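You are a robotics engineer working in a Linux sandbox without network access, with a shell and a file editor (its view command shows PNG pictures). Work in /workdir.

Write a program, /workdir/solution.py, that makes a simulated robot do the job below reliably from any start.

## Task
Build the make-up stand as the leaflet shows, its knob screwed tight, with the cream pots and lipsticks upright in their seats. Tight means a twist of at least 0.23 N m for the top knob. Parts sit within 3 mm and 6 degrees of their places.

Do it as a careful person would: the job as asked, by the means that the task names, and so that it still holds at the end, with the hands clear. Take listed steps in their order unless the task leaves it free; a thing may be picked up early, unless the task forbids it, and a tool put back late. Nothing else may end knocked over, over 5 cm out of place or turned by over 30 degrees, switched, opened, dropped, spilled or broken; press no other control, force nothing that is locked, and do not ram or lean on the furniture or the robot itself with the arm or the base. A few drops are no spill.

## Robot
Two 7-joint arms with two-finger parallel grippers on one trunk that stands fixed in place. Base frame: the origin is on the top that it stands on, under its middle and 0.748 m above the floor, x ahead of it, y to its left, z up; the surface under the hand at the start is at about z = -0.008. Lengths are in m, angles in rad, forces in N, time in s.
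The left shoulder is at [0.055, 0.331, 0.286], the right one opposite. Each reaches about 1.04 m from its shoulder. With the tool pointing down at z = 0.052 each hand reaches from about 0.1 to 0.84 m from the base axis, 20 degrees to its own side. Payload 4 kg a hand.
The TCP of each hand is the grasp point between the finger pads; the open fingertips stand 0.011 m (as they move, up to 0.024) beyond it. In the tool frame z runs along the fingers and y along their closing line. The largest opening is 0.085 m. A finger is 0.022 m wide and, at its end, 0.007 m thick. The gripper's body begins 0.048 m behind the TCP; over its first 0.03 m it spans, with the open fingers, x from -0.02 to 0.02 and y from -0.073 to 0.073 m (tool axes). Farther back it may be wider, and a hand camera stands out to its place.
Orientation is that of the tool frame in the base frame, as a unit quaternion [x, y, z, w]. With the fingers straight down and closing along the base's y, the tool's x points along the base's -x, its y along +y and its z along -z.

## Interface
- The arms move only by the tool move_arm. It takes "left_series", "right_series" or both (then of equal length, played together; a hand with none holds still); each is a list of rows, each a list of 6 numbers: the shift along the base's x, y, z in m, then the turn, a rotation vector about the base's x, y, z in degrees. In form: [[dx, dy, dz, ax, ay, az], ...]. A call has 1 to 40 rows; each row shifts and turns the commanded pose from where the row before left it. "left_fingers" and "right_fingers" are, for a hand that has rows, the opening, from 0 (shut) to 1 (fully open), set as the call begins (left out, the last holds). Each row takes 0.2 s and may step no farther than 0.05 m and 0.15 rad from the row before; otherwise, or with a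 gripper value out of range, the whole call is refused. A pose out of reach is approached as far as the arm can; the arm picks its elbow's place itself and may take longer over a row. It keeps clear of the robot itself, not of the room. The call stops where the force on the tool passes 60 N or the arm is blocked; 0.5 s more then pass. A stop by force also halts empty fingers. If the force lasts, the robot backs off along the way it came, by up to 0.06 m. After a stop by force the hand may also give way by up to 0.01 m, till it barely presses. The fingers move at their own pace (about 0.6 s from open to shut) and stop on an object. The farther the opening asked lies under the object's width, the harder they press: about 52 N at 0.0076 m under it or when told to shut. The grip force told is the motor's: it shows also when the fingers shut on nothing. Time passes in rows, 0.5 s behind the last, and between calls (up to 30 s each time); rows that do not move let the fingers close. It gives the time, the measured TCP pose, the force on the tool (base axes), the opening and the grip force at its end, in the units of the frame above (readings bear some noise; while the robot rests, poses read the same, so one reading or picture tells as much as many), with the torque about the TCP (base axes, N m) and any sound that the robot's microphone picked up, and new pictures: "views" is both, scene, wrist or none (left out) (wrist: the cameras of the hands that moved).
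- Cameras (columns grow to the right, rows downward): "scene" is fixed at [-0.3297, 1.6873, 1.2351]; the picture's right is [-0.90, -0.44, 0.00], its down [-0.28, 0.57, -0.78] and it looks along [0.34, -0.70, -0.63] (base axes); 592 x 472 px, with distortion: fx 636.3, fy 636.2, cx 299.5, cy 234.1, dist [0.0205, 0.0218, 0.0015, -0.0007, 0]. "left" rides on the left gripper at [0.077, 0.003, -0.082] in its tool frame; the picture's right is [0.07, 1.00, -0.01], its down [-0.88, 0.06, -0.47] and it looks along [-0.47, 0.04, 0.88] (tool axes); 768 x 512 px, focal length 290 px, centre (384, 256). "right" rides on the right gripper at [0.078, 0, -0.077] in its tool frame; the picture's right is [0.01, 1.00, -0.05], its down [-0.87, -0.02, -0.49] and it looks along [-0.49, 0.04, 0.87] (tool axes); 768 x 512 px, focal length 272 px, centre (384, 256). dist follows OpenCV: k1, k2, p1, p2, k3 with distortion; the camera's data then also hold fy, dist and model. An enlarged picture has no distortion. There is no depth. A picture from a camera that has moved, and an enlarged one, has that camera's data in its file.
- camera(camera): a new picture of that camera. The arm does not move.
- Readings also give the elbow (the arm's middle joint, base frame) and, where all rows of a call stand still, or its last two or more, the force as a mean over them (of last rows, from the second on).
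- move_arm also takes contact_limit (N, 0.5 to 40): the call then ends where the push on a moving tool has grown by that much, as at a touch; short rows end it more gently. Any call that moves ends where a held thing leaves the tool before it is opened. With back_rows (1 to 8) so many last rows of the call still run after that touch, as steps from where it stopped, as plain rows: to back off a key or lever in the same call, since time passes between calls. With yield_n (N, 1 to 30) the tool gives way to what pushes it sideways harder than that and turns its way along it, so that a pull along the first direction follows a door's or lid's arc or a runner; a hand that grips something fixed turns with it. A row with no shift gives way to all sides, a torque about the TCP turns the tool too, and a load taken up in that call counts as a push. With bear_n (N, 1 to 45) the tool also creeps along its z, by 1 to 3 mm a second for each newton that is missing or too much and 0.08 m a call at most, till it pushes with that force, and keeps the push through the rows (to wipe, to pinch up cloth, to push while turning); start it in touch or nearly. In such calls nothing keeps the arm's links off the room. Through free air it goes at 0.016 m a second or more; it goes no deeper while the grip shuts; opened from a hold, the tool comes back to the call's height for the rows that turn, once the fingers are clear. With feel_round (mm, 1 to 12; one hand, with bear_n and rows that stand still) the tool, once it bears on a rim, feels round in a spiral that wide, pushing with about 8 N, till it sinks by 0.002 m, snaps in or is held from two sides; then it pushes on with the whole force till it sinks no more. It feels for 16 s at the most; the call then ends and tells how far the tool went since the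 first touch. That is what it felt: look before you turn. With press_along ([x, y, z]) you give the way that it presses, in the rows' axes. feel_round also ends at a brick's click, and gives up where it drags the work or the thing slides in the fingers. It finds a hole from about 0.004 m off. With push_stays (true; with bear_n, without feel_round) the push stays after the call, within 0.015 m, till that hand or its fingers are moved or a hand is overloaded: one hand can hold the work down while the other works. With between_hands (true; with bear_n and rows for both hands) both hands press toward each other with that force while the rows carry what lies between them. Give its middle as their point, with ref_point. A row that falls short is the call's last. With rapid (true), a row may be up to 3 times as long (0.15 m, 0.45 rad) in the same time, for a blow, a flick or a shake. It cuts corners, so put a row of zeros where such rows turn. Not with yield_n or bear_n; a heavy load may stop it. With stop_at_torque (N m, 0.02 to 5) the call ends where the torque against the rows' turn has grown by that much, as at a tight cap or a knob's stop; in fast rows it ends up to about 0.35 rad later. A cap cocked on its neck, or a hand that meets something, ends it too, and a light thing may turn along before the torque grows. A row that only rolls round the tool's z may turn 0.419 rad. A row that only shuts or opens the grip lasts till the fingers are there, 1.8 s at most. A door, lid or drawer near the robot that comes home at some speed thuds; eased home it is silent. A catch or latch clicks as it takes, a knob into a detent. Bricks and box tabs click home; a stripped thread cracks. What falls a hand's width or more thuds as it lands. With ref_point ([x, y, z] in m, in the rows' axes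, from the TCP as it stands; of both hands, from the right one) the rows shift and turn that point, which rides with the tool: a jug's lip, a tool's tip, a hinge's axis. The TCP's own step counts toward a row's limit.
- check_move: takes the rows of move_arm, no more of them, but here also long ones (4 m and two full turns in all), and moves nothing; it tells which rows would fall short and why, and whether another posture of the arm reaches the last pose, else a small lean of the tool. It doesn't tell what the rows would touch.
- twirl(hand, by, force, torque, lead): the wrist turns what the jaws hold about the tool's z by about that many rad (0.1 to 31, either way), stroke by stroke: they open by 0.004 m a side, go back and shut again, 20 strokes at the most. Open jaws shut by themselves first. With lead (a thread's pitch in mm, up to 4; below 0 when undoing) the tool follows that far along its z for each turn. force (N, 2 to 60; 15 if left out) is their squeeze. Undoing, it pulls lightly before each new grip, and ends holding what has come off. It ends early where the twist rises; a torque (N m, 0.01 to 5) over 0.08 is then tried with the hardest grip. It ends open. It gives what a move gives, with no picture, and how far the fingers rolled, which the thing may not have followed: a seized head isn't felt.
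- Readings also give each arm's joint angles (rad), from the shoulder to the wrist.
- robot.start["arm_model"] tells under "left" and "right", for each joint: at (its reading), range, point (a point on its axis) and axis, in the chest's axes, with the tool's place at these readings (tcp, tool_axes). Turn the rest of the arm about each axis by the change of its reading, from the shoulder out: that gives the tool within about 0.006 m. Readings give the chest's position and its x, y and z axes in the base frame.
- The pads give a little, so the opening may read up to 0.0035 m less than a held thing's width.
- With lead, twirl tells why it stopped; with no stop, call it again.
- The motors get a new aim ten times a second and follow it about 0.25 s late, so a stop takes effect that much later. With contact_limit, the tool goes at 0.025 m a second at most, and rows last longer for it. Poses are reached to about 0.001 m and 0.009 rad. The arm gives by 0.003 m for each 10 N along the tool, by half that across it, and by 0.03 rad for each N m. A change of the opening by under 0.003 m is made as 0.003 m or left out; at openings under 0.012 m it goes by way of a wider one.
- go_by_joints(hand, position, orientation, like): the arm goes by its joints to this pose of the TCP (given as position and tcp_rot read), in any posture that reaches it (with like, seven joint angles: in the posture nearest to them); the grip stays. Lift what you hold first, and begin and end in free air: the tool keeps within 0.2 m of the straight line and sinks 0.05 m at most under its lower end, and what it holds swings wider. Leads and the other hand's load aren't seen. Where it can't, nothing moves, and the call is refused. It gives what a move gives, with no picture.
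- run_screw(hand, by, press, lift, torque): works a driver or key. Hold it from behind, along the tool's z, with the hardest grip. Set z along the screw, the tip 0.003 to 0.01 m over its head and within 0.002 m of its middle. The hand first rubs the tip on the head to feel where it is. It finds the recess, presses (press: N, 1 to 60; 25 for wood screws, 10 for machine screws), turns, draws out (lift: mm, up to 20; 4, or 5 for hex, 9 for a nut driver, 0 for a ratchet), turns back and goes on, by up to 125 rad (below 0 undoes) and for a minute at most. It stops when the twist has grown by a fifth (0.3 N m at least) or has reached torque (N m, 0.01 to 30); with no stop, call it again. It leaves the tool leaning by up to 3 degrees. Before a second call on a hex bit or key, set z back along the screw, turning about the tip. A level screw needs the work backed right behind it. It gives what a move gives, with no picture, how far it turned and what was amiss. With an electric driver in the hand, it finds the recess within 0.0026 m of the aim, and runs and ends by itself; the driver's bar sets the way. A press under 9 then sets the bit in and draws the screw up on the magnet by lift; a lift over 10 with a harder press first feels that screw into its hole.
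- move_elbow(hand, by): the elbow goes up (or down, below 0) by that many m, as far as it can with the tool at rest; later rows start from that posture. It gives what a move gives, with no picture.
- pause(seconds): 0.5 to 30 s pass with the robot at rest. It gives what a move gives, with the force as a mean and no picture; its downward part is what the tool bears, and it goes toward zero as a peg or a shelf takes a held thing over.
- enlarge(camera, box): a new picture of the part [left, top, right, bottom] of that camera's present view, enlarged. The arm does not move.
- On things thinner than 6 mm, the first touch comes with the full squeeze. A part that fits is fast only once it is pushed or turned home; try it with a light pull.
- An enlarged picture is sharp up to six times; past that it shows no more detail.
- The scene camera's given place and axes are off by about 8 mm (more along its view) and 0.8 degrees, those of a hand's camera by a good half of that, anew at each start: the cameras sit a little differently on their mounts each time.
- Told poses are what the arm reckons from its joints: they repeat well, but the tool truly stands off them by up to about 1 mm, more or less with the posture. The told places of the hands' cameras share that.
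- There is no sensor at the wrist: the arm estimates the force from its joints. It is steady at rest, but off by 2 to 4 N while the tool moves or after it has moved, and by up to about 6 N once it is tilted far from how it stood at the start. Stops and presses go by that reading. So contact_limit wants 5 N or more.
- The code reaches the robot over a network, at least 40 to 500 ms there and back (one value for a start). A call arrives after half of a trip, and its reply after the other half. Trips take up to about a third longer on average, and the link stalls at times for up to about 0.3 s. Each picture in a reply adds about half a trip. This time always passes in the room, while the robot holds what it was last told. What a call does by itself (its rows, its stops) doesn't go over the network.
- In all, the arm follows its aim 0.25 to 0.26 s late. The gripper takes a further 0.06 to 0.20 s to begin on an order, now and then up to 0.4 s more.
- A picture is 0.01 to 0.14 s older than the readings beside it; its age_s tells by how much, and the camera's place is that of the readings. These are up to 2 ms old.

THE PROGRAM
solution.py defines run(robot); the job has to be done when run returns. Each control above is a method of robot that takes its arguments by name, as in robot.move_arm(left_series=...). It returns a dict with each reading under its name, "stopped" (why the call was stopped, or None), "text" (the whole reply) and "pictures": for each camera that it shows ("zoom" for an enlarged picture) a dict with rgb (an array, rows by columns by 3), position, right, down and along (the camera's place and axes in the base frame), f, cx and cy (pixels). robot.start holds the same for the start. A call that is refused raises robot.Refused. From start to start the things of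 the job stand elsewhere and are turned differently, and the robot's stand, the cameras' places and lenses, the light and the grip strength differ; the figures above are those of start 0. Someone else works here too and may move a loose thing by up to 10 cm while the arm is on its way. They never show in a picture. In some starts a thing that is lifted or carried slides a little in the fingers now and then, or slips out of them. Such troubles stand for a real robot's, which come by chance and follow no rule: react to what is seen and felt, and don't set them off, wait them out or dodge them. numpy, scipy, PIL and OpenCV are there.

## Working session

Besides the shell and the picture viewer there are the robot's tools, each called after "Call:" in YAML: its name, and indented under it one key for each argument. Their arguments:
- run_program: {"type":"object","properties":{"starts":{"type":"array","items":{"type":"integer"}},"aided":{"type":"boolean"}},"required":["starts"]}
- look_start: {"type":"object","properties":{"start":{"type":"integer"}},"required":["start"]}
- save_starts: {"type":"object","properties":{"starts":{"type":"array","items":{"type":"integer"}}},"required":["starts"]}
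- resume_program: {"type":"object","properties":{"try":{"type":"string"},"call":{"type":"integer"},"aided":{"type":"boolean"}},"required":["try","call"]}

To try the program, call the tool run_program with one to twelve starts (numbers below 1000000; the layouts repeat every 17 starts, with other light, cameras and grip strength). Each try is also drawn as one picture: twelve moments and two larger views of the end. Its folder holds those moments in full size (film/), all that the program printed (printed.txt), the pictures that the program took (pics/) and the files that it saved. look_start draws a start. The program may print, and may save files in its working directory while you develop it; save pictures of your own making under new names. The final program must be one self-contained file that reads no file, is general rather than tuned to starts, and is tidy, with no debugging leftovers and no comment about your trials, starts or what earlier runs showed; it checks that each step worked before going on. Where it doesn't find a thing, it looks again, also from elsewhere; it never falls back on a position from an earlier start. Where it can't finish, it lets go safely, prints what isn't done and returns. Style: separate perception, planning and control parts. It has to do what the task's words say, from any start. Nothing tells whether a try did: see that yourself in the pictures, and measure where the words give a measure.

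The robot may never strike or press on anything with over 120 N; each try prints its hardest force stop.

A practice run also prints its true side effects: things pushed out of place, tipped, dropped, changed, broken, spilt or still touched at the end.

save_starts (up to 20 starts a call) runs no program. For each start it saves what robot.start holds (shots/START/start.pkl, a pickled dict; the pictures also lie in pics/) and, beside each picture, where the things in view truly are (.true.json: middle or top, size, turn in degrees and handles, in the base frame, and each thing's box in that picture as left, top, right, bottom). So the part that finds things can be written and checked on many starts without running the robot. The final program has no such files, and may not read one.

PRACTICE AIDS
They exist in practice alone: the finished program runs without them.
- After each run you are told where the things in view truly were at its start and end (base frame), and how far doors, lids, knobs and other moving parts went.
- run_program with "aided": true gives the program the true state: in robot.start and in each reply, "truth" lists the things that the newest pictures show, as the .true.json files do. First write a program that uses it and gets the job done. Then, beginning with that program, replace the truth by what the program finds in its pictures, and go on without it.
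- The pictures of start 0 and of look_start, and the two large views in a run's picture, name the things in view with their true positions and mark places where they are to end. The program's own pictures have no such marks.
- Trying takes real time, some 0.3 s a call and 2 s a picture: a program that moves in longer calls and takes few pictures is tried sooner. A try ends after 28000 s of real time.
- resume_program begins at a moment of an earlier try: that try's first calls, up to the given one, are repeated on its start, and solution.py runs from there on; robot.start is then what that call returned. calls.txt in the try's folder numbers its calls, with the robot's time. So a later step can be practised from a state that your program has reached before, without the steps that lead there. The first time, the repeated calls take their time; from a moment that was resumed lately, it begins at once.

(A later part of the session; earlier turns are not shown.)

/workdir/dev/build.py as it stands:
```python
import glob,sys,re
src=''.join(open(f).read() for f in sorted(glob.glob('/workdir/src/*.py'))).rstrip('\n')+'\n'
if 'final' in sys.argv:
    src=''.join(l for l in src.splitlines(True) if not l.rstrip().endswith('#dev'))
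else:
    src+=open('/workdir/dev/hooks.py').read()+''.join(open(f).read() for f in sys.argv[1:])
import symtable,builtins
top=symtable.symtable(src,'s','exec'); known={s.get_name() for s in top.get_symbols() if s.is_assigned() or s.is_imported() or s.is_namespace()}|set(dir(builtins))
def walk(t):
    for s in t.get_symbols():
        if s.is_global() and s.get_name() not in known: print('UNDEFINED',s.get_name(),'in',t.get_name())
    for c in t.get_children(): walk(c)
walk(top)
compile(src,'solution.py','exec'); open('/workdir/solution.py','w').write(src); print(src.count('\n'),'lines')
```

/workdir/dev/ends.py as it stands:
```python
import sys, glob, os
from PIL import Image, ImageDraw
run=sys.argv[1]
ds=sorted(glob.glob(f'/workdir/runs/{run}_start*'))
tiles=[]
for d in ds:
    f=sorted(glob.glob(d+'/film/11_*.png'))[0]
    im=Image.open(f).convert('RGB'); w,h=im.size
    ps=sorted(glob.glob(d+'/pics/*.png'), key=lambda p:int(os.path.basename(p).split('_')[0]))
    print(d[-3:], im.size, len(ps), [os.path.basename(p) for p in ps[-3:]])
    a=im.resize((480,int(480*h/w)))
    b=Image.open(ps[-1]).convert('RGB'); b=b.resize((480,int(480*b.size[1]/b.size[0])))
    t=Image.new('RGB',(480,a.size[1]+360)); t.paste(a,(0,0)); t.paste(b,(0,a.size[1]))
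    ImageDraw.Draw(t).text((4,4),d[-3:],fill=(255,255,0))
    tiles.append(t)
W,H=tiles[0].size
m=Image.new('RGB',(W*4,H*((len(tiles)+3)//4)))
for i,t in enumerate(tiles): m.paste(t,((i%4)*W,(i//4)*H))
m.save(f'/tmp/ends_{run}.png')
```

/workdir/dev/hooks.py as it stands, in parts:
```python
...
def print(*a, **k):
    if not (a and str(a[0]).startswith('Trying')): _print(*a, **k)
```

```bash
cd /workdir && python dev/build.py final && cp solution.py /tmp/solution_061.py && cp -r src /tmp/src_061 && grep -n "note(\|shot(\|keep(\|trace(\|open(\|truth\|#dev\|pickle\|\.save\|imwrite" solution.py; grep -n "print(" solution.py; sed -n 1,45p solution.py; python -m pyflakes solution.py 2>&1 | head
```

```text
2963 lines
2802:                print(f"Trying again: {trouble}.")
2959:        print("Not done:", ", ".join([f"{count} x {kind}" for kind, count in undone.items()] + ["tightening the knob"] * (not self.tight)))
"""Builds the make-up stand with a two-armed robot.

Parts of this file: geometry, the kit's shapes, perception, planning, control, and the job itself.
Lengths are in m and angles in rad. A pose is a 4 x 4 matrix.
"""
import contextlib
import copy
import functools
import itertools
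import math
from collections import Counter, namedtuple

import cv2
import numpy as np
from scipy import ndimage
from scipy.optimize import least_squares, linear_sum_assignment
from scipy.spatial.transform import Rotation

# =====================================================================================
# Geometry
# =====================================================================================

MM = 1e-3
DEG = math.pi / 180
UP = np.array([0.0, 0.0, 1.0])


def rot(vector):
    """Rotation matrices of rotation vectors."""
    return Rotation.from_rotvec(vector).as_matrix()


def rotvec(matrix):
    return Rotation.from_matrix(matrix).as_rotvec()


def rot_x(angle):
    return rot([angle, 0, 0])


def rot_y(angle):
    return rot([0, angle, 0])


def rot_z(angle):
python3.13: No module named pyflakes
```

Call:
run_program:
  starts: [256,257,258,259,260,261]

```text
start 256: the program ran to its end; ended at 1296 s after 905 calls; force stops 0; side effects: none; picture: runs/061_start256/film.png
truly, at the start (base frame, m): stand foot middle [0.324, -0.04, 0.089], turned 172.0 degrees; large tier middle [0.457, 0.283, 0.015], turned -98.0 degrees; small tier middle [0.384, -0.31, 0.015], turned -88.0 degrees; square sleeve middle [0.214, 0.009, 0.039], turned 72.0 degrees; long divider middle [0.28, 0.222, 0.027], turned -4.0 degrees; long divider middle [0.286, 0.299, 0.027], turned -4.0 degrees; long divider middle [0.244, -0.286, 0.027], turned -178.0 degrees; long divider middle [0.241, -0.324, 0.027], turned 1.0 degrees; short divider middle [0.243, -0.248, 0.023], turned 1.0 degrees; short divider middle [0.283, 0.26, 0.023], turned 175.0 degrees; short divider middle [0.288, 0.337, 0.023], turned -5.0 degrees; short divider middle [0.245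, -0.363, 0.023], turned 1.0 degrees; cream pot middle [0.329, 0.139, 0.02], turned -175.0 degrees; lipstick middle [0.455, -0.141, 0.038], turned 8.0 degrees; cream pot middle [0.111, 0.136, 0.02], turned -75.0 degrees; lipstick middle [0.163, -0.12, 0.038], turned 126.0 degrees
truly, at the end (base frame, m): large tier middle [0.323, -0.038, 0.035], turned -101.0 degrees; small tier middle [0.324, -0.037, 0.147], turned -102.0 degrees; square sleeve middle [0.324, -0.037, 0.091], turned 78.0 degrees; long divider middle [0.382, -0.049, 0.045], turned -11.0 degrees; long divider middle [0.334, 0.021, 0.045], turned -101.0 degrees; long divider middle [0.312, -0.096, 0.045], turned 79.0 degrees; long divider middle [0.264, -0.027, 0.045], turned 169.0 degrees; short divider middle [0.368, -0.047, 0.153], turned -12.0 degrees; short divider middle [0.314, -0.083, 0.153], turned -102.0 degrees; short divider middle [0.333, 0.008, 0.153], turned 78.0 degrees; cream pot middle [0.375, -0.002, 0.043], turned 146.0 degrees; lipstick middle [0.365, -0.01, 0.174], turned 36.0 degrees; cream pot middle [0.288, 0.014, 0.043], turned -124.0 degrees; cream pot middle [0.271, -0.072, 0.043], turned 99.0 degrees; lipstick middle [0.352, -0.08, 0.174], turned -169.0 degrees; cream pot middle [0.358, -0.09, 0.043], turned -22.0 degrees
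Trying again: the long divider slipped out of the fingers.

start 257: the program ran to its end; ended at 1345 s after 844 calls; force stops 0; side effects: none; picture: runs/061_start257/film.png
truly, at the start (base frame, m): stand foot middle [0.227, 0.114, 0.086], turned 70.0 degrees; large tier middle [0.445, 0.51, 0.015], turned -99.0 degrees; small tier middle [0.464, -0.076, 0.015], turned -77.0 degrees; square sleeve middle [0.314, 0.281, 0.039], turned -38.0 degrees; long divider middle [0.213, 0.577, 0.027], turned -3.0 degrees; long divider middle [0.211, 0.54, 0.027], turned -3.0 degrees; long divider middle [0.209, 0.502, 0.027], turned -3.0 degrees; long divider middle [0.207, 0.465, 0.027], turned -3.0 degrees; short divider middle [0.294, -0.039, 0.023], turned -29.0 degrees; short divider middle [0.276, -0.072, 0.023], turned -29.0 degrees; short divider middle [0.258, -0.105, 0.023], turned -29.0 degrees; short divider middle [0.24, -0.138, 0.023], turned -29.0 degrees; cream pot middle [0.303, 0.351, 0.019], turned -108.0 degrees; lipstick middle [0.502, 0.129, 0.037], turned -131.0 degrees; cream pot middle [0.16, 0.398, 0.019], turned 91.0 degrees; lipstick middle [0.398, 0.178, 0.037], turned 149.0 degrees
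truly, at the end (base frame, m): stand foot middle [0.225, 0.115, 0.086], turned 160.0 degrees; large tier middle [0.225, 0.115, 0.034], turned -109.0 degrees; small tier middle [0.224, 0.115, 0.143], turned -21.0 degrees; long divider middle [0.171, 0.134, 0.044], turned 161.0 degrees; long divider middle [0.244, 0.17, 0.044], turned 71.0 degrees; short divider middle [0.265, 0.1, 0.149], turned -21.0 degrees; short divider middle [0.209, 0.075, 0.149], turned -111.0 degrees; short divider middle [0.24, 0.157, 0.149], turned 69.0 degrees; short divider middle [0.183, 0.131, 0.149], turned -21.0 degrees; cream pot middle [0.28, 0.141, 0.042], turned -127.0 degrees; lipstick middle [0.269, 0.135, 0.169], turned -93.0 degrees; cream pot middle [0.251, 0.062, 0.042], turned 17.0 degrees; lipstick middle [0.204, 0.161, 0.169], turned 139.0 degrees; lipstick middle [0.244, 0.071, 0.169], turned -177.0 degrees; top knob middle [0.225, 0.115, 0.176], turned 127.0 degrees; green spray bottle middle [0.205, 0.648, 0.047], turned -101.0 degrees
Trying again: the knob slipped out of the fingers.

start 258: the program ran to its end; ended at 1527 s after 879 calls; force stops 0; side effects: none; picture: runs/061_start258/film.png
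truly, at the start (base frame, m): stand foot middle [0.264, 0.111, 0.081], turned -16.0 degrees; large tier middle [0.489, 0.365, 0.008], turned -94.0 degrees; small tier middle [0.453, -0.255, 0.008], turned 160.0 degrees; square sleeve middle [0.25, -0.072, 0.032], turned -90.0 degrees; long divider middle [0.264, 0.36, 0.019], turned 15.0 degrees; long divider middle [0.274, 0.322, 0.019], turned 15.0 degrees; long divider middle [0.284, 0.285, 0.019], turned 15.0 degrees; long divider middle [0.293, 0.247, 0.019], turned 15.0 degrees; short divider middle [0.25, -0.156, 0.015], turned 18.0 degrees; short divider middle [0.253, -0.196, 0.015], turned 18.0 degrees; short divider middle [0.274, -0.23, 0.015], turned 18.0 degrees; short divider middle [0.286, -0.267, 0.015], turned 18.0 degrees; cream pot middle [0.468, 0.176, 0.012], turned -96.0 degrees; lipstick middle [0.35, -0.036, 0.03], turned -159.0 degrees; cream pot middle [0.154, 0.305, 0.012], turned -91.0 degrees; lipstick middle [0.409, 0.011, 0.03], turned -59.0 degrees
truly, at the end (base frame, m): large tier middle [0.262, 0.059, 0.027], turned -135.0 degrees; small tier middle [0.261, 0.058, 0.14], turned 134.0 degrees; long divider middle [0.304, 0.101, 0.038], turned 45.0 degrees; long divider middle [0.22, 0.017, 0.038], turned -135.0 degrees; long divider middle [0.304, 0.017, 0.038], turned -45.0 degrees; long divider middle [0.22, 0.101, 0.038], turned 135.0 degrees; short divider middle [0.228, 0.026, 0.146], turned 44.0 degrees; short divider middle [0.294, 0.091, 0.146], turned 44.0 degrees; short divider middle [0.294, 0.025, 0.146], turned 134.0 degrees; short divider middle [0.23, 0.091, 0.146], turned -46.0 degrees; cream pot middle [0.199, 0.06, 0.036], turned -76.0 degrees; lipstick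 middle [0.261, 0.11, 0.167], turned -162.0 degrees; cream pot middle [0.325, 0.058, 0.036], turned -92.0 degrees; lipstick middle [0.261, 0.008, 0.167], turned -79.0 degrees; cream pot middle [0.262, -0.003, 0.036], turned 149.0 degrees; lipstick middle [0.312, 0.058, 0.167], turned -50.0 degrees

start 259: the program ran to its end; ended at 1085 s after 783 calls; force stops 0; side effects: none; picture: runs/061_start259/film.png
truly, at the start (base frame, m): stand foot middle [0.311, -0.014, 0.08], turned -73.0 degrees; large tier middle [0.47, 0.3, 0.013], turned -97.0 degrees; small tier middle [0.536, -0.294, 0.013], turned -65.0 degrees; square sleeve middle [0.515, -0.132, 0.035], turned -7.0 degrees; long divider middle [0.38, -0.343, 0.023], turned 159.0 degrees; long divider middle [0.299, 0.284, 0.023], turned -9.0 degrees; long divider middle [0.287, 0.25, 0.023], turned -10.0 degrees; long divider middle [0.305, 0.32, 0.023], turned 171.0 degrees; short divider middle [0.404, -0.276, 0.02], turned -20.0 degrees; short divider middle [0.392, -0.309, 0.02], turned -20.0 degrees; short divider middle [0.289, 0.214, 0.02], turned -8.0 degrees; short divider middle [0.359, -0.373, 0.02], turned -21.0 degrees; cream pot middle [0.18, 0.079, 0.017], turned -48.0 degrees; lipstick middle [0.126, 0.127, 0.033], turned 157.0 degrees; cream pot middle [0.499, -0.067, 0.017], turned -179.0 degrees; lipstick middle [0.229, -0.199, 0.033], turned 141.0 degrees
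truly, at the end (base frame, m): large tier middle [0.311, -0.014, 0.03], turned -163.0 degrees; small tier middle [0.311, -0.014, 0.134], turned -73.0 degrees; square sleeve middle [0.311, -0.014, 0.082], turned 18.0 degrees; long divider middle [0.295, 0.039, 0.04], turned -72.0 degrees; long divider middle [0.327, -0.066, 0.04], turned -73.0 degrees; long divider middle [0.258, -0.03, 0.04], turned -162.0 degrees; long divider middle [0.363, 0.003, 0.04], turned -163.0 degrees; short divider middle [0.352, -0.001, 0.14], turned 17.0 degrees; short divider middle [0.27, -0.026, 0.14], turned 17.0 degrees; short divider middle [0.324, -0.054, 0.14], turned -73.0 degrees; short divider middle [0.299, 0.026, 0.14], turned -73.0 degrees; cream pot middle [0.26, 0.014, 0.038], turned -66.0 degrees; lipstick middle [0.27, 0.008, 0.159], turned -138.0 degrees; lipstick middle [0.332, 0.027, 0.159], turned 145.0 degrees; cream pot middle [0.363, -0.04, 0.038], turned -51.0 degrees; lipstick middle [0.353, -0.036, 0.159], turned 88.0 degrees

start 260: the program ran to its end; ended at 1553 s after 862 calls; force stops 0; side effects: none; picture: runs/061_start260/film.png
truly, at the start (base frame, m): stand foot middle [0.373, 0.157, 0.076], turned -152.0 degrees; large tier middle [0.477, 0.443, 0.007], turned -76.0 degrees; small tier middle [0.456, -0.109, 0.007], turned 178.0 degrees; square sleeve middle [0.162, -0.147, 0.03], turned 87.0 degrees; long divider middle [0.289, 0.497, 0.018], turned -12.0 degrees; long divider middle [0.313, -0.121, 0.018], turned 1.0 degrees; long divider middle [0.273, 0.426, 0.018], turned -15.0 degrees; long divider middle [0.312, -0.193, 0.018], turned 1.0 degrees; short divider middle [0.313, -0.085, 0.014], turned -1.0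 degrees; short divider middle [0.312, -0.157, 0.014], turned 179.0 degrees; short divider middle [0.276, 0.462, 0.014], turned 165.0 degrees; short divider middle [0.259, 0.392, 0.014], turned -15.0 degrees; cream pot middle [0.225, -0.004, 0.011], turned -87.0 degrees; lipstick middle [0.21, -0.05, 0.028], turned 83.0 degrees; cream pot middle [0.194, 0.199, 0.011], turned -106.0 degrees; lipstick middle [0.115, -0.104, 0.028], turned 99.0 degrees
truly, at the end (base frame, m): large tier middle [0.375, 0.159, 0.025], turned -154.0 degrees; small tier middle [0.375, 0.158, 0.131], turned -155.0 degrees; square sleeve middle [0.375, 0.158, 0.078], turned -65.0 degrees; long divider middle [0.426, 0.183, 0.035], turned 26.0 degrees; long divider middle [0.325, 0.134, 0.035], turned 26.0 degrees; long divider middle [0.4, 0.109, 0.035], turned -64.0 degrees; long divider middle [0.351, 0.209, 0.035], turned 116.0 degrees; short divider middle [0.337, 0.14, 0.137], turned 25.0 degrees; short divider middle [0.393, 0.12, 0.137], turned 115.0 degrees; short divider middle [0.413, 0.176, 0.137], turned 25.0 degrees; short divider middle [0.356, 0.196, 0.137], turned -65.0 degrees; cream pot middle [0.319, 0.179, 0.033], turned 29.0 degrees; lipstick middle [0.359, 0.113, 0.156], turned 112.0 degrees; cream pot middle [0.394, 0.214, 0.033], turned -87.0 degrees; lipstick middle [0.42, 0.142, 0.156], turned 177.0 degrees; cream pot middle [0.357, 0.104, 0.033], turned -70.0 degrees
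Trying again: the short divider slipped out of the fingers.

start 261: the program ran to its end; ended at 1505 s after 837 calls; force stops 0; side effects: none; picture: runs/061_start261/film.png
truly, at the start (base frame, m): stand foot middle [0.313, -0.161, 0.077], turned 120.0 degrees; large tier middle [0.69, -0.314, 0.009], turned -52.0 degrees; small tier middle [0.278, 0.145, 0.009], turned -128.0 degrees; square sleeve middle [0.327, -0.37, 0.031], turned 80.0 degrees; long divider middle [0.097, 0.058, 0.02], turned 46.0 degrees; long divider middle [0.124, 0.034, 0.02], turned 48.0 degrees; long divider middle [0.153, 0.014, 0.02], turned 47.0 degrees; long divider middle [0.431, -0.355, 0.02], turned 9.0 degrees; short divider middle [0.171, -0.02, 0.016], turned 47.0 degrees; short divider middle [0.441, -0.389, 0.016], turned 8.0 degrees; short divider middle [0.446, -0.425, 0.016], turned 8.0 degrees; short divider middle [0.448, -0.461, 0.016], turned 10.0 degrees; cream pot middle [0.517, -0.194, 0.013], turned -176.0 degrees; lipstick middle [0.194, -0.21, 0.03], turned 110.0 degrees; cream pot middle [0.356, -0.009, 0.013], turned 158.0 degrees; lipstick middle [0.526, -0.133, 0.03], turned -29.0 degrees
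truly, at the end (base frame, m): large tier middle [0.321, -0.159, 0.027], turned 25.0 degrees; small tier middle [0.321, -0.159, 0.131], turned -156.0 degrees; square sleeve middle [0.321, -0.159, 0.079], turned 24.0 degrees; long divider middle [0.371, -0.136, 0.037], turned 25.0 degrees; long divider middle [0.298, -0.11, 0.037], turned 115.0 degrees; long divider middle [0.271, -0.182, 0.037], turned 25.0 degrees; long divider middle [0.344, -0.209, 0.037], turned -65.0 degrees; short divider middle [0.304, -0.121, 0.137], turned 114.0 degrees; short divider middle [0.339, -0.198, 0.137], turned -66.0 degrees; short divider middle [0.36, -0.141, 0.137], turned 24.0 degrees; short divider middle [0.283, -0.176, 0.137], turned 24.0 degrees; cream pot middle [0.266, -0.139, 0.035], turned 143.0 degrees; lipstick middle [0.277, -0.143, 0.156], turned 119.0 degrees; cream pot middle [0.301, -0.213, 0.035], turned 179.0 degrees; lipstick middle [0.337, -0.116, 0.156], turned -32.0 degrees; cream pot middle [0.376, -0.18, 0.035], turned -112.0 degrees
Trying again: the lipstick slipped out of the fingers.
```

```bash
cd /workdir && python dev/ends.py 061 && for d in runs/061_*; do echo $d; cat $d/printed.txt; done
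```

```text
256 (640, 400) 248 ['953_zoom.png', '957_zoom.png', '961_zoom.png']
257 (640, 400) 230 ['893_zoom.png', '897_zoom.png', '900_zoom.png']
258 (640, 400) 242 ['931_zoom.png', '935_zoom.png', '938_zoom.png']
259 (640, 400) 211 ['824_zoom.png', '828_zoom.png', '831_zoom.png']
260 (640, 400) 244 ['914_zoom.png', '918_zoom.png', '921_zoom.png']
261 (640, 400) 240 ['887_zoom.png', '891_zoom.png', '894_zoom.png']
runs/061_start256
Trying again: the long divider slipped out of the fingers.
runs/061_start257
Trying again: the knob slipped out of the fingers.
runs/061_start258
runs/061_start259
runs/061_start260
Trying again: the short divider slipped out of the fingers.
runs/061_start261
Trying again: the lipstick slipped out of the fingers.
```

View /tmp/ends_061.png

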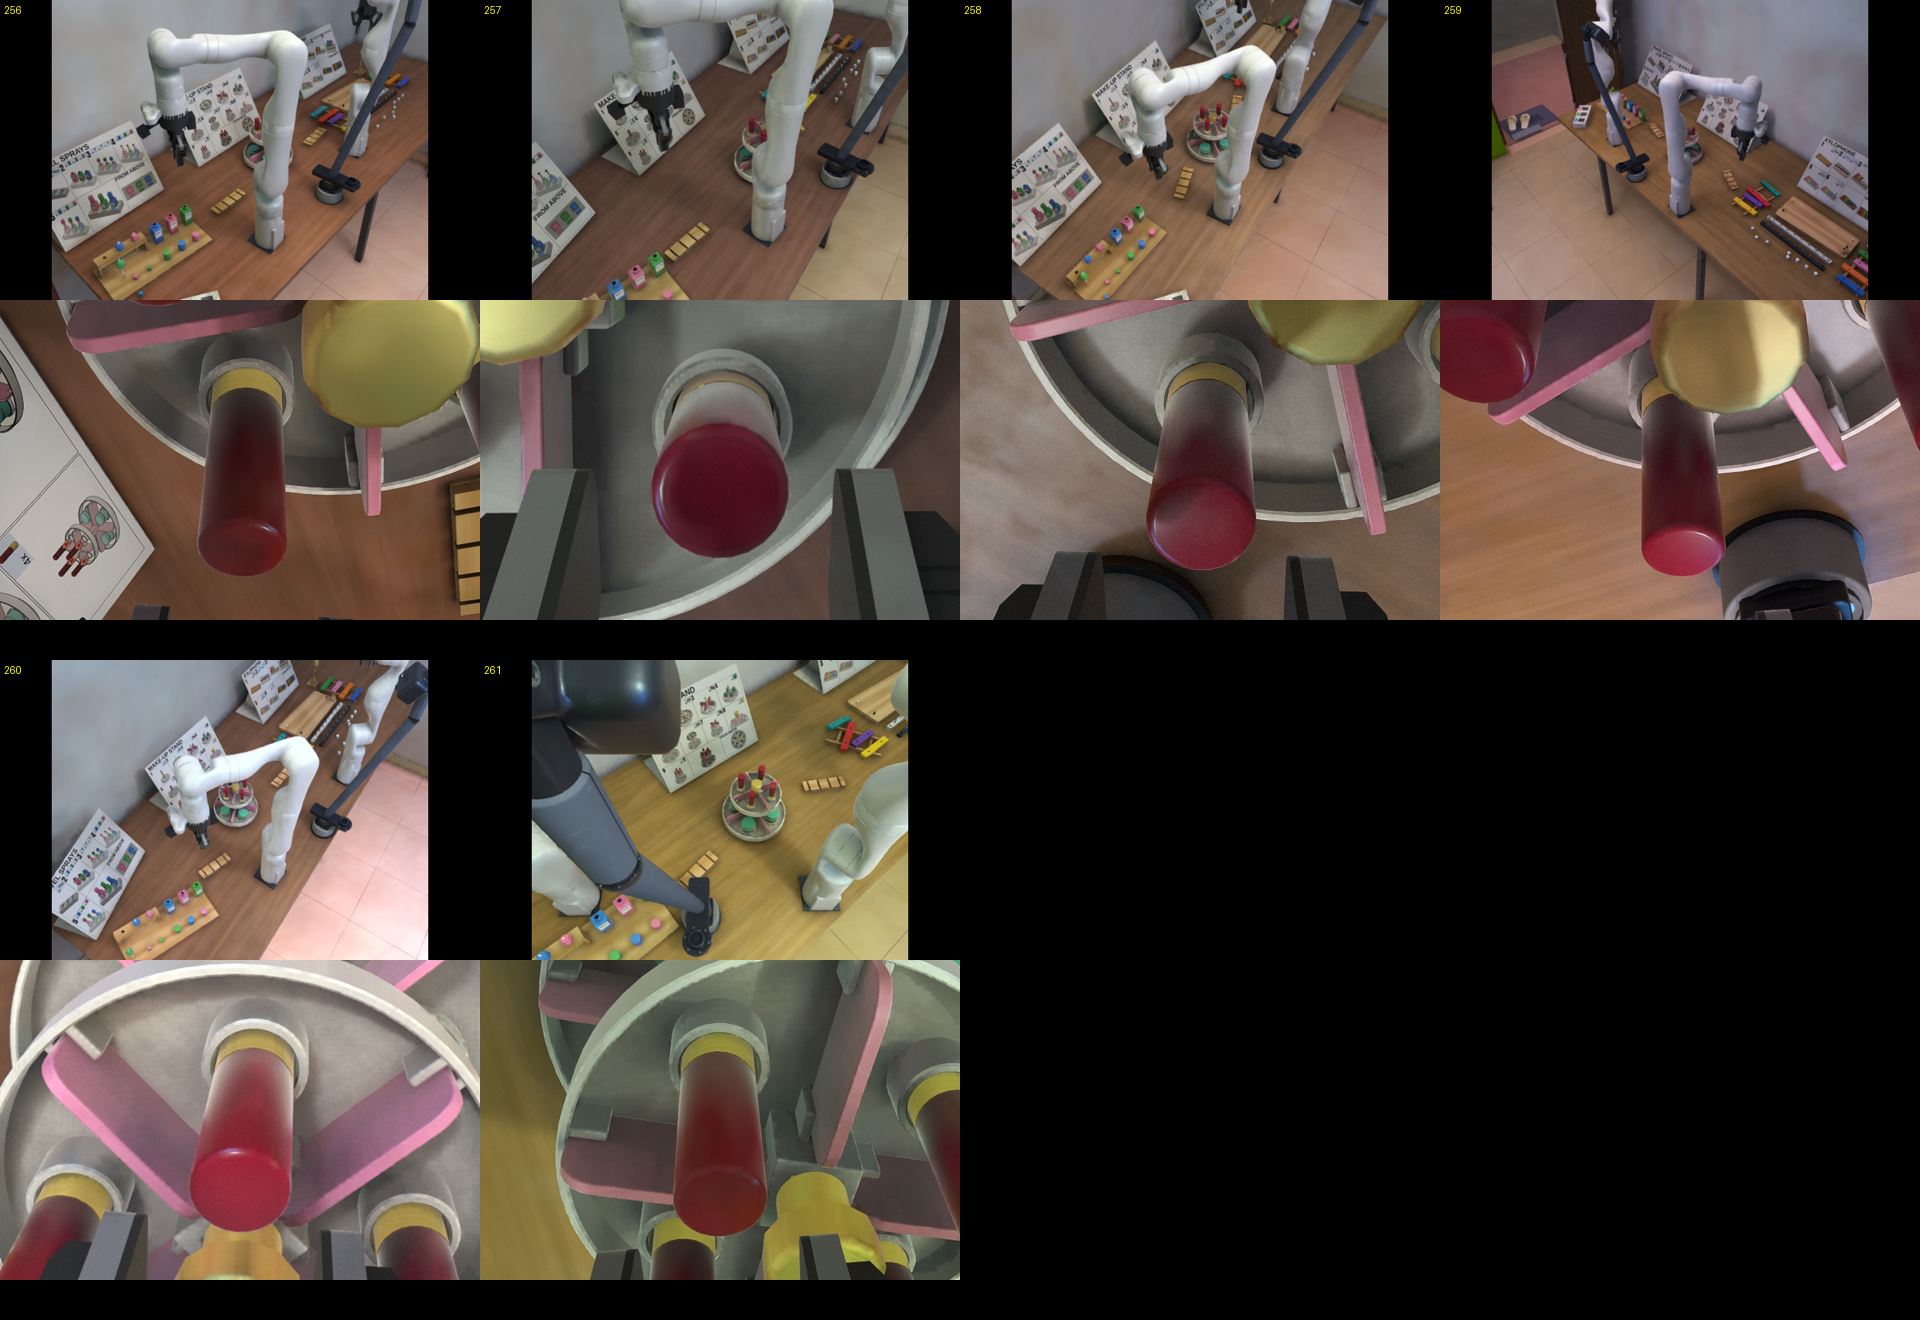

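```bash
cd /workdir && ls runs/061_start261 runs/061_start261/film; grep -n "stop_at_torque" runs/061_start261/calls.txt | tail -3 | cut -c1-400; sed -n 640,650p runs/061_start261/calls.txt | cut -c1-250; python -c "
from PIL import Image
print(Image.open('runs/061_start261/film.png').size)"
```

```text
runs/061_start261:
calls.txt
film
film.png
pics
printed.txt
solution.py

runs/061_start261/film:
00_0s.png
01_35s.png
02_86s.png
03_137s.png
04_227s.png
05_367s.png
06_512s.png
07_780s.png
08_916s.png
09_1069s.png
10_1322s.png
11_1505s.png
640 1115.8 s move_arm
641 1117.1 s move_arm
642 1127.1 s move_arm
643 1129.2 s move_arm
644 1134.4 s move_arm
645 1135.5 s move_arm
646 1136.8 s move_arm
647 1146.4 s move_arm
648 1148.4 s move_arm
649 1153.8 s move_arm
650 1154.9 s move_arm
(1280, 1000)
```

View /workdir/runs/061_start261/film.png

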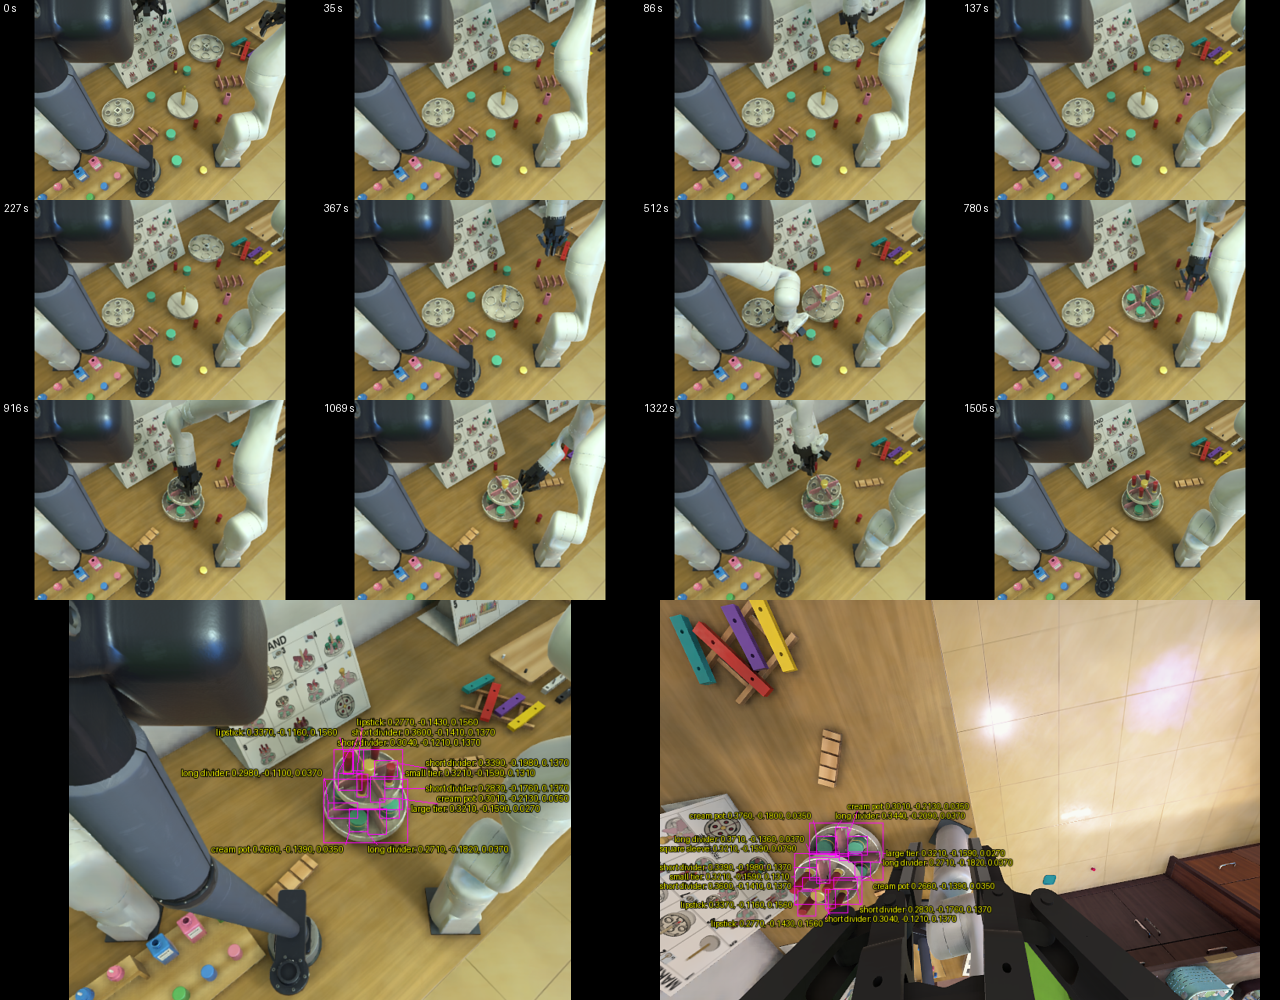

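Call:
run_program:
  starts: [262,263,264,265,266,267]

```text
start 262: the program ran to its end; ended at 1557 s after 837 calls; force stops 0; side effects: none; picture: runs/062_start262/film.png
truly, at the start (base frame, m): stand foot middle [0.433, 0.1, 0.079], turned -73.0 degrees; large tier middle [0.52, 0.312, 0.01], turned -108.0 degrees; small tier middle [0.46, -0.275, 0.01], turned -100.0 degrees; square sleeve middle [0.527, 0.031, 0.033], turned -161.0 degrees; long divider middle [0.254, 0.254, 0.021], turned 9.0 degrees; long divider middle [0.269, 0.219, 0.021], turned 9.0 degrees; long divider middle [0.265, 0.183, 0.021], turned 9.0 degrees; long divider middle [0.27, 0.147, 0.021], turned 9.0 degrees; short divider middle [0.308, -0.179, 0.017], turned -16.0 degrees; short divider middle [0.298, -0.214, 0.017], turned -16.0 degrees; short divider middle [0.281, -0.247, 0.017], turned -14.0 degrees; short divider middle [0.279, -0.284, 0.017], turned -16.0 degrees; cream pot middle [0.444, -0.05, 0.014], turned 159.0 degrees; lipstick middle [0.26, -0.078, 0.031], turned 60.0 degrees; cream pot middle [0.49, -0.157, 0.014], turned -57.0 degrees; lipstick middle [0.209, -0.047, 0.031], turned -112.0 degrees
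truly, at the end (base frame, m): stand foot middle [0.435, 0.099, 0.079], turned -76.0 degrees; large tier middle [0.435, 0.099, 0.028], turned -165.0 degrees; small tier middle [0.435, 0.1, 0.134], turned -76.0 degrees; square sleeve middle [0.436, 0.1, 0.081], turned -166.0 degrees; long divider middle [0.489, 0.114, 0.038], turned 15.0 degrees; long divider middle [0.382, 0.085, 0.038], turned -165.0 degrees; long divider middle [0.45, 0.046, 0.038], turned -75.0 degrees; long divider middle [0.421, 0.152, 0.038], turned 105.0 degrees; short divider middle [0.425, 0.141, 0.14], turned 104.0 degrees; short divider middle [0.446, 0.058, 0.14], turned -76.0 degrees; short divider middle [0.394, 0.089, 0.14], turned 14.0 degrees; short divider middle [0.476, 0.11, 0.14], turned 14.0 degrees; cream pot middle [0.406, 0.048, 0.036], turned 177.0 degrees; lipstick middle [0.476, 0.075, 0.159], turned 112.0 degrees; cream pot middle [0.384, 0.129, 0.036], turned 177.0 degrees; lipstick middle [0.411, 0.059, 0.159], turned -73.0 degrees

start 263: the program ran to its end; ended at 1227 s after 861 calls; force stops 0; side effects: none; picture: runs/062_start263/film.png
truly, at the start (base frame, m): stand foot middle [0.412, 0.388, 0.073], turned 119.0 degrees; large tier middle [0.527, 0.75, 0.008], turned -86.0 degrees; small tier middle [0.454, 0.146, 0.008], turned -120.0 degrees; square sleeve middle [0.358, 0.521, 0.029], turned 101.0 degrees; long divider middle [0.279, 0.837, 0.018], turned 33.0 degrees; long divider middle [0.297, 0.808, 0.018], turned 33.0 degrees; long divider middle [0.316, 0.78, 0.018], turned 33.0 degrees; long divider middle [0.335, 0.751, 0.018], turned 33.0 degrees; short divider middle [0.175, 0.226, 0.014], turned 27.0 degrees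; short divider middle [0.191, 0.196, 0.014], turned 27.0 degrees; short divider middle [0.206, 0.165, 0.014], turned 27.0 degrees; short divider middle [0.221, 0.135, 0.014], turned 27.0 degrees; cream pot middle [0.183, 0.526, 0.012], turned -38.0 degrees; lipstick middle [0.154, 0.409, 0.028], turned 19.0 degrees; cream pot middle [0.261, 0.322, 0.012], turned -106.0 degrees; lipstick middle [0.21, 0.477, 0.028], turned -4.0 degrees
truly, at the end (base frame, m): large tier middle [0.414, 0.389, 0.025], turned 27.0 degrees; small tier middle [0.414, 0.389, 0.124], turned -63.0 degrees; square sleeve middle [0.414, 0.389, 0.075], turned 117.0 degrees; long divider middle [0.368, 0.365, 0.034], turned -153.0 degrees; long divider middle [0.461, 0.412, 0.034], turned 27.0 degrees; long divider middle [0.391, 0.435, 0.034], turned 117.0 degrees; long divider middle [0.439, 0.342, 0.034], turned -63.0 degrees; short divider middle [0.396, 0.424, 0.13], turned 117.0 degrees; short divider middle [0.378, 0.37, 0.13], turned 27.0 degrees; short divider middle [0.433, 0.352, 0.13], turned -63.0 degrees; short divider middle [0.451, 0.407, 0.13], turned 27.0 degrees; cream pot middle [0.466, 0.371, 0.032], turned -142.0 degrees; lipstick middle [0.429, 0.431, 0.148], turned 64.0 degrees; cream pot middle [0.362, 0.406, 0.032], turned 81.0 degrees; lipstick middle [0.373, 0.403, 0.148], turned -25.0 degrees; cream pot middle [0.432, 0.44, 0.032], turned -177.0 degrees

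start 264: the program ran to its end; ended at 1515 s after 880 calls; force stops 0; side effects: none; picture: runs/062_start264/film.png
truly, at the start (base frame, m): stand foot middle [0.33, 0.122, 0.068], turned -58.0 degrees; large tier middle [0.477, 0.322, 0.004], turned -96.0 degrees; small tier middle [0.369, -0.307, 0.004], turned -66.0 degrees; square sleeve middle [0.136, -0.216, 0.025], turned 114.0 degrees; long divider middle [0.219, -0.236, 0.015], turned -7.0 degrees; long divider middle [0.207, -0.269, 0.015], turned 174.0 degrees; long divider middle [0.323, 0.315, 0.015], turned 2.0 degrees; long divider middle [0.199, -0.335, 0.015], turned -7.0 degrees; short divider middle [0.311, 0.382, 0.011], turned 1.0 degrees; short divider middle [0.321, 0.349, 0.011], turned -179.0 degrees; short divider middle [0.21, -0.303, 0.011], turned -8.0 degrees; short divider middle [0.324, 0.281, 0.011], turned 1.0 degrees; cream pot middle [0.135, -0.124, 0.008], turned -33.0 degrees; lipstick middle [0.267, -0.079, 0.024], turned 70.0 degrees; cream pot middle [0.415, -0.082, 0.008], turned -11.0 degrees; lipstick middle [0.191, 0.176, 0.024], turned -2.0 degrees
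truly, at the end (base frame, m): large tier middle [0.334, 0.119, 0.021], turned -63.0 degrees; small tier middle [0.333, 0.118, 0.12], turned -64.0 degrees; square sleeve middle [0.333, 0.118, 0.07], turned 27.0 degrees; long divider middle [0.31, 0.165, 0.03], turned 117.0 degrees; long divider middle [0.358, 0.072, 0.03], turned 117.0 degrees; long divider middle [0.287, 0.094, 0.03], turned 27.0 degrees; long divider middle [0.381, 0.143, 0.03], turned 27.0 degrees; short divider middle [0.369, 0.136, 0.125], turned 26.0 degrees; short divider middle [0.316, 0.154, 0.125], turned 116.0 degrees; short divider middle [0.351, 0.083, 0.125], turned -64.0 degrees; short divider middle [0.297, 0.101, 0.125], turned 26.0 degrees; cream pot middle [0.386, 0.102, 0.029], turned 9.0 degrees; lipstick middle [0.375, 0.104, 0.143], turned 104.0 degrees; cream pot middle [0.281, 0.136, 0.029], turned 10.0 degrees; lipstick middle [0.347, 0.16, 0.143], turned 2.0 degrees; cream pot middle [0.317, 0.066, 0.029], turned -48.0 degrees
Trying again: a pot is no longer where it was.

start 265: the program ran to its end; ended at 1366 s after 785 calls; force stops 0; side effects: none; picture: runs/062_start265/film.png
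truly, at the start (base frame, m): stand foot middle [0.292, 0.115, 0.074], turned -75.0 degrees; large tier middle [0.55, 0.441, 0.008], turned -96.0 degrees; small tier middle [0.427, -0.161, 0.008], turned 117.0 degrees; square sleeve middle [0.117, 0.26, 0.03], turned 179.0 degrees; long divider middle [0.378, 0.451, 0.019], turned -6.0 degrees; long divider middle [0.375, 0.416, 0.019], turned -6.0 degrees; long divider middle [0.137, -0.172, 0.019], turned 147.0 degrees; long divider middle [0.156, -0.142, 0.019], turned -33.0 degrees; short divider middle [0.193, -0.084, 0.015], turned -33.0 degrees; short divider middle [0.18, -0.116, 0.015], turned -34.0 degrees; short divider middle [0.367, 0.347, 0.015], turned -6.0 degrees; short divider middle [0.371, 0.382, 0.015], turned 174.0 degrees; cream pot middle [0.099, 0.141, 0.012], turned 8.0 degrees; lipstick middle [0.443, 0.2, 0.029], turned -1.0 degrees; cream pot middle [0.23, 0.504, 0.012], turned -144.0 degrees; lipstick middle [0.455, 0.101, 0.029], turned 25.0 degrees
truly, at the end (base frame, m): large tier middle [0.295, 0.114, 0.026], turned -169.0 degrees; small tier middle [0.296, 0.113, 0.127], turned -169.0 degrees; square sleeve middle [0.296, 0.113, 0.076], turned -169.0 degrees; long divider middle [0.348, 0.124, 0.035], turned 11.0 degrees; long divider middle [0.306, 0.061, 0.035], turned -79.0 degrees; long divider middle [0.242, 0.103, 0.035], turned 11.0 degrees; long divider middle [0.285, 0.166, 0.035], turned -79.0 degrees; short divider middle [0.256, 0.105, 0.133], turned 11.0 degrees; short divider middle [0.288, 0.153, 0.133], turned -79.0 degrees; short divider middle [0.303, 0.073, 0.133], turned -79.0 degrees; short divider middle [0.337, 0.121, 0.133], turned -169.0 degrees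; cream pot middle [0.249, 0.146, 0.033], turned -26.0 degrees; lipstick middle [0.321, 0.151, 0.151], turned -5.0 degrees; cream pot middle [0.263, 0.066, 0.033], turned 80.0 degrees; lipstick middle [0.27, 0.075, 0.151], turned 7.0 degrees; cream pot middle [0.327, 0.161, 0.033], turned -37.0 degrees
Trying again: the long divider needs another grip than it seemed to.

start 266: the program ran to its end; ended at 1306 s after 900 calls; force stops 0; side effects: none; picture: runs/062_start266/film.png
truly, at the start (base frame, m): stand foot middle [0.289, -0.036, 0.073], turned -117.0 degrees; large tier middle [0.476, 0.206, 0.007], turned -91.0 degrees; small tier middle [0.547, -0.404, 0.007], turned 80.0 degrees; square sleeve middle [0.324, -0.163, 0.029], turned 176.0 degrees; long divider middle [0.272, -0.342, 0.017], turned -5.0 degrees; long divider middle [0.281, -0.308, 0.017], turned 177.0 degrees; long divider middle [0.311, 0.194, 0.017], turned -5.0 degrees; long divider middle [0.325, 0.263, 0.017], turned -3.0 degrees; short divider middle [0.281, -0.238, 0.014], turned -5.0 degrees; short divider middle [0.278, -0.273, 0.014], turned -5.0 degrees; short divider middle [0.314, 0.228, 0.014], turned 175.0 degrees; short divider middle [0.308, 0.159, 0.014], turned -5.0 degrees; cream pot middle [0.099, 0.131, 0.011], turned 155.0 degrees; lipstick middle [0.387, -0.159, 0.027], turned -124.0 degrees; cream pot middle [0.424, 0.058, 0.011], turned -46.0 degrees; lipstick middle [0.356, -0.289, 0.027], turned -143.0 degrees
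truly, at the end (base frame, m): large tier middle [0.288, -0.034, 0.024], turned -121.0 degrees; small tier middle [0.288, -0.034, 0.126], turned 58.0 degrees; square sleeve middle [0.288, -0.034, 0.075], turned 148.0 degrees; long divider middle [0.242, -0.006, 0.034], turned 149.0 degrees; long divider middle [0.334, -0.061, 0.034], turned 149.0 degrees; long divider middle [0.316, 0.013, 0.034], turned 59.0 degrees; long divider middle [0.26, -0.08, 0.034], turned -121.0 degrees; short divider middle [0.253, -0.012, 0.131], turned -32.0 degrees; short divider middle [0.31, 0.0, 0.131], turned 58.0 degrees; short divider middle [0.266, -0.07, 0.131], turned 58.0 degrees; short divider middle [0.324, -0.057, 0.131], turned -33.0 degrees; cream pot middle [0.343, -0.02, 0.032], turned -129.0 degrees; lipstick middle [0.244, -0.044, 0.15], turned -65.0 degrees; cream pot middle [0.233, -0.046, 0.032], turned -121.0 degrees; lipstick middle [0.333, -0.025, 0.15], turned 135.0 degrees; cream pot middle [0.275, 0.021, 0.032], turned -169.0 degrees
Trying again: the short divider slipped out of the fingers.
Trying again: the short divider slipped out of the fingers.
Trying again: the lipstick slipped out of the fingers.

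start 267: the program ran to its end; ended at 1342 s after 952 calls; force stops 0; side effects: none; picture: runs/062_start267/film.png
truly, at the start (base frame, m): stand foot middle [0.24, -0.009, 0.087], turned 99.0 degrees; large tier middle [0.525, 0.292, 0.016], turned -88.0 degrees; small tier middle [0.454, -0.286, 0.016], turned -120.0 degrees; square sleeve middle [0.371, -0.075, 0.039], turned 123.0 degrees; long divider middle [0.282, 0.324, 0.027], turned 18.0 degrees; long divider middle [0.294, 0.288, 0.027], turned 18.0 degrees; long divider middle [0.306, 0.252, 0.027], turned 18.0 degrees; long divider middle [0.325, 0.22, 0.027], turned 18.0 degrees; short divider middle [0.264, -0.199, 0.023], turned 26.0 degrees; short divider middle [0.28, -0.233, 0.023], turned 26.0 degrees; short divider middle [0.297, -0.267, 0.023], turned 26.0 degrees; short divider middle [0.323, -0.295, 0.023], turned 25.0 degrees; cream pot middle [0.497, 0.021, 0.02], turned 124.0 degrees; lipstick middle [0.129, -0.185, 0.038], turned 34.0 degrees; cream pot middle [0.214, 0.417, 0.02], turned -114.0 degrees; lipstick middle [0.169, -0.302, 0.038], turned -135.0 degrees
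truly, at the end (base frame, m): large tier middle [0.262, -0.001, 0.034], turned -137.0 degrees; small tier middle [0.262, -0.001, 0.144], turned -137.0 degrees; square sleeve middle [0.262, -0.001, 0.089], turned 133.0 degrees; long divider middle [0.304, 0.039, 0.045], turned 43.0 degrees; long divider middle [0.222, 0.043, 0.045], turned -48.0 degrees; long divider middle [0.22, -0.04, 0.045], turned -138.0 degrees; long divider middle [0.302, -0.043, 0.045], turned -47.0 degrees; short divider middle [0.229, -0.031, 0.151], turned 43.0 degrees; short divider middle [0.294, 0.029, 0.151], turned 43.0 degrees; short divider middle [0.293, -0.035, 0.151], turned -47.0 degrees; short divider middle [0.232, 0.031, 0.151], turned -47.0 degrees; cream pot middle [0.259, -0.061, 0.043], turned 162.0 degrees; lipstick middle [0.264, 0.048, 0.171], turned 90.0 degrees; cream pot middle [0.322, -0.004, 0.043], turned -48.0 degrees; lipstick middle [0.26, -0.05, 0.171], turned -125.0 degrees; cream pot middle [0.265, 0.061, 0.043], turned 106.0 degrees
Trying again: the large tier slipped out of the fingers.
Trying again: a large tier is no longer where it was.
Trying again: the short divider slipped out of the fingers.
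Trying again: the short divider needs another grip than it seemed to.
```

```bash
cd /workdir && python dev/ends.py 062 && grep -l "Not done" runs/062_*/printed.txt
```

```text
262 (640, 400) 238 ['890_zoom.png', '894_zoom.png', '897_zoom.png']
263 (640, 400) 252 ['910_zoom.png', '914_zoom.png', '917_zoom.png']
264 (640, 400) 237 ['931_zoom.png', '935_zoom.png', '938_zoom.png']
265 (640, 400) 220 ['837_zoom.png', '841_zoom.png', '844_zoom.png']
266 (640, 400) 261 ['948_zoom.png', '952_zoom.png', '955_zoom.png']
267 (640, 400) 283 ['1001_zoom.png', '1005_zoom.png', '1008_zoom.png']
```

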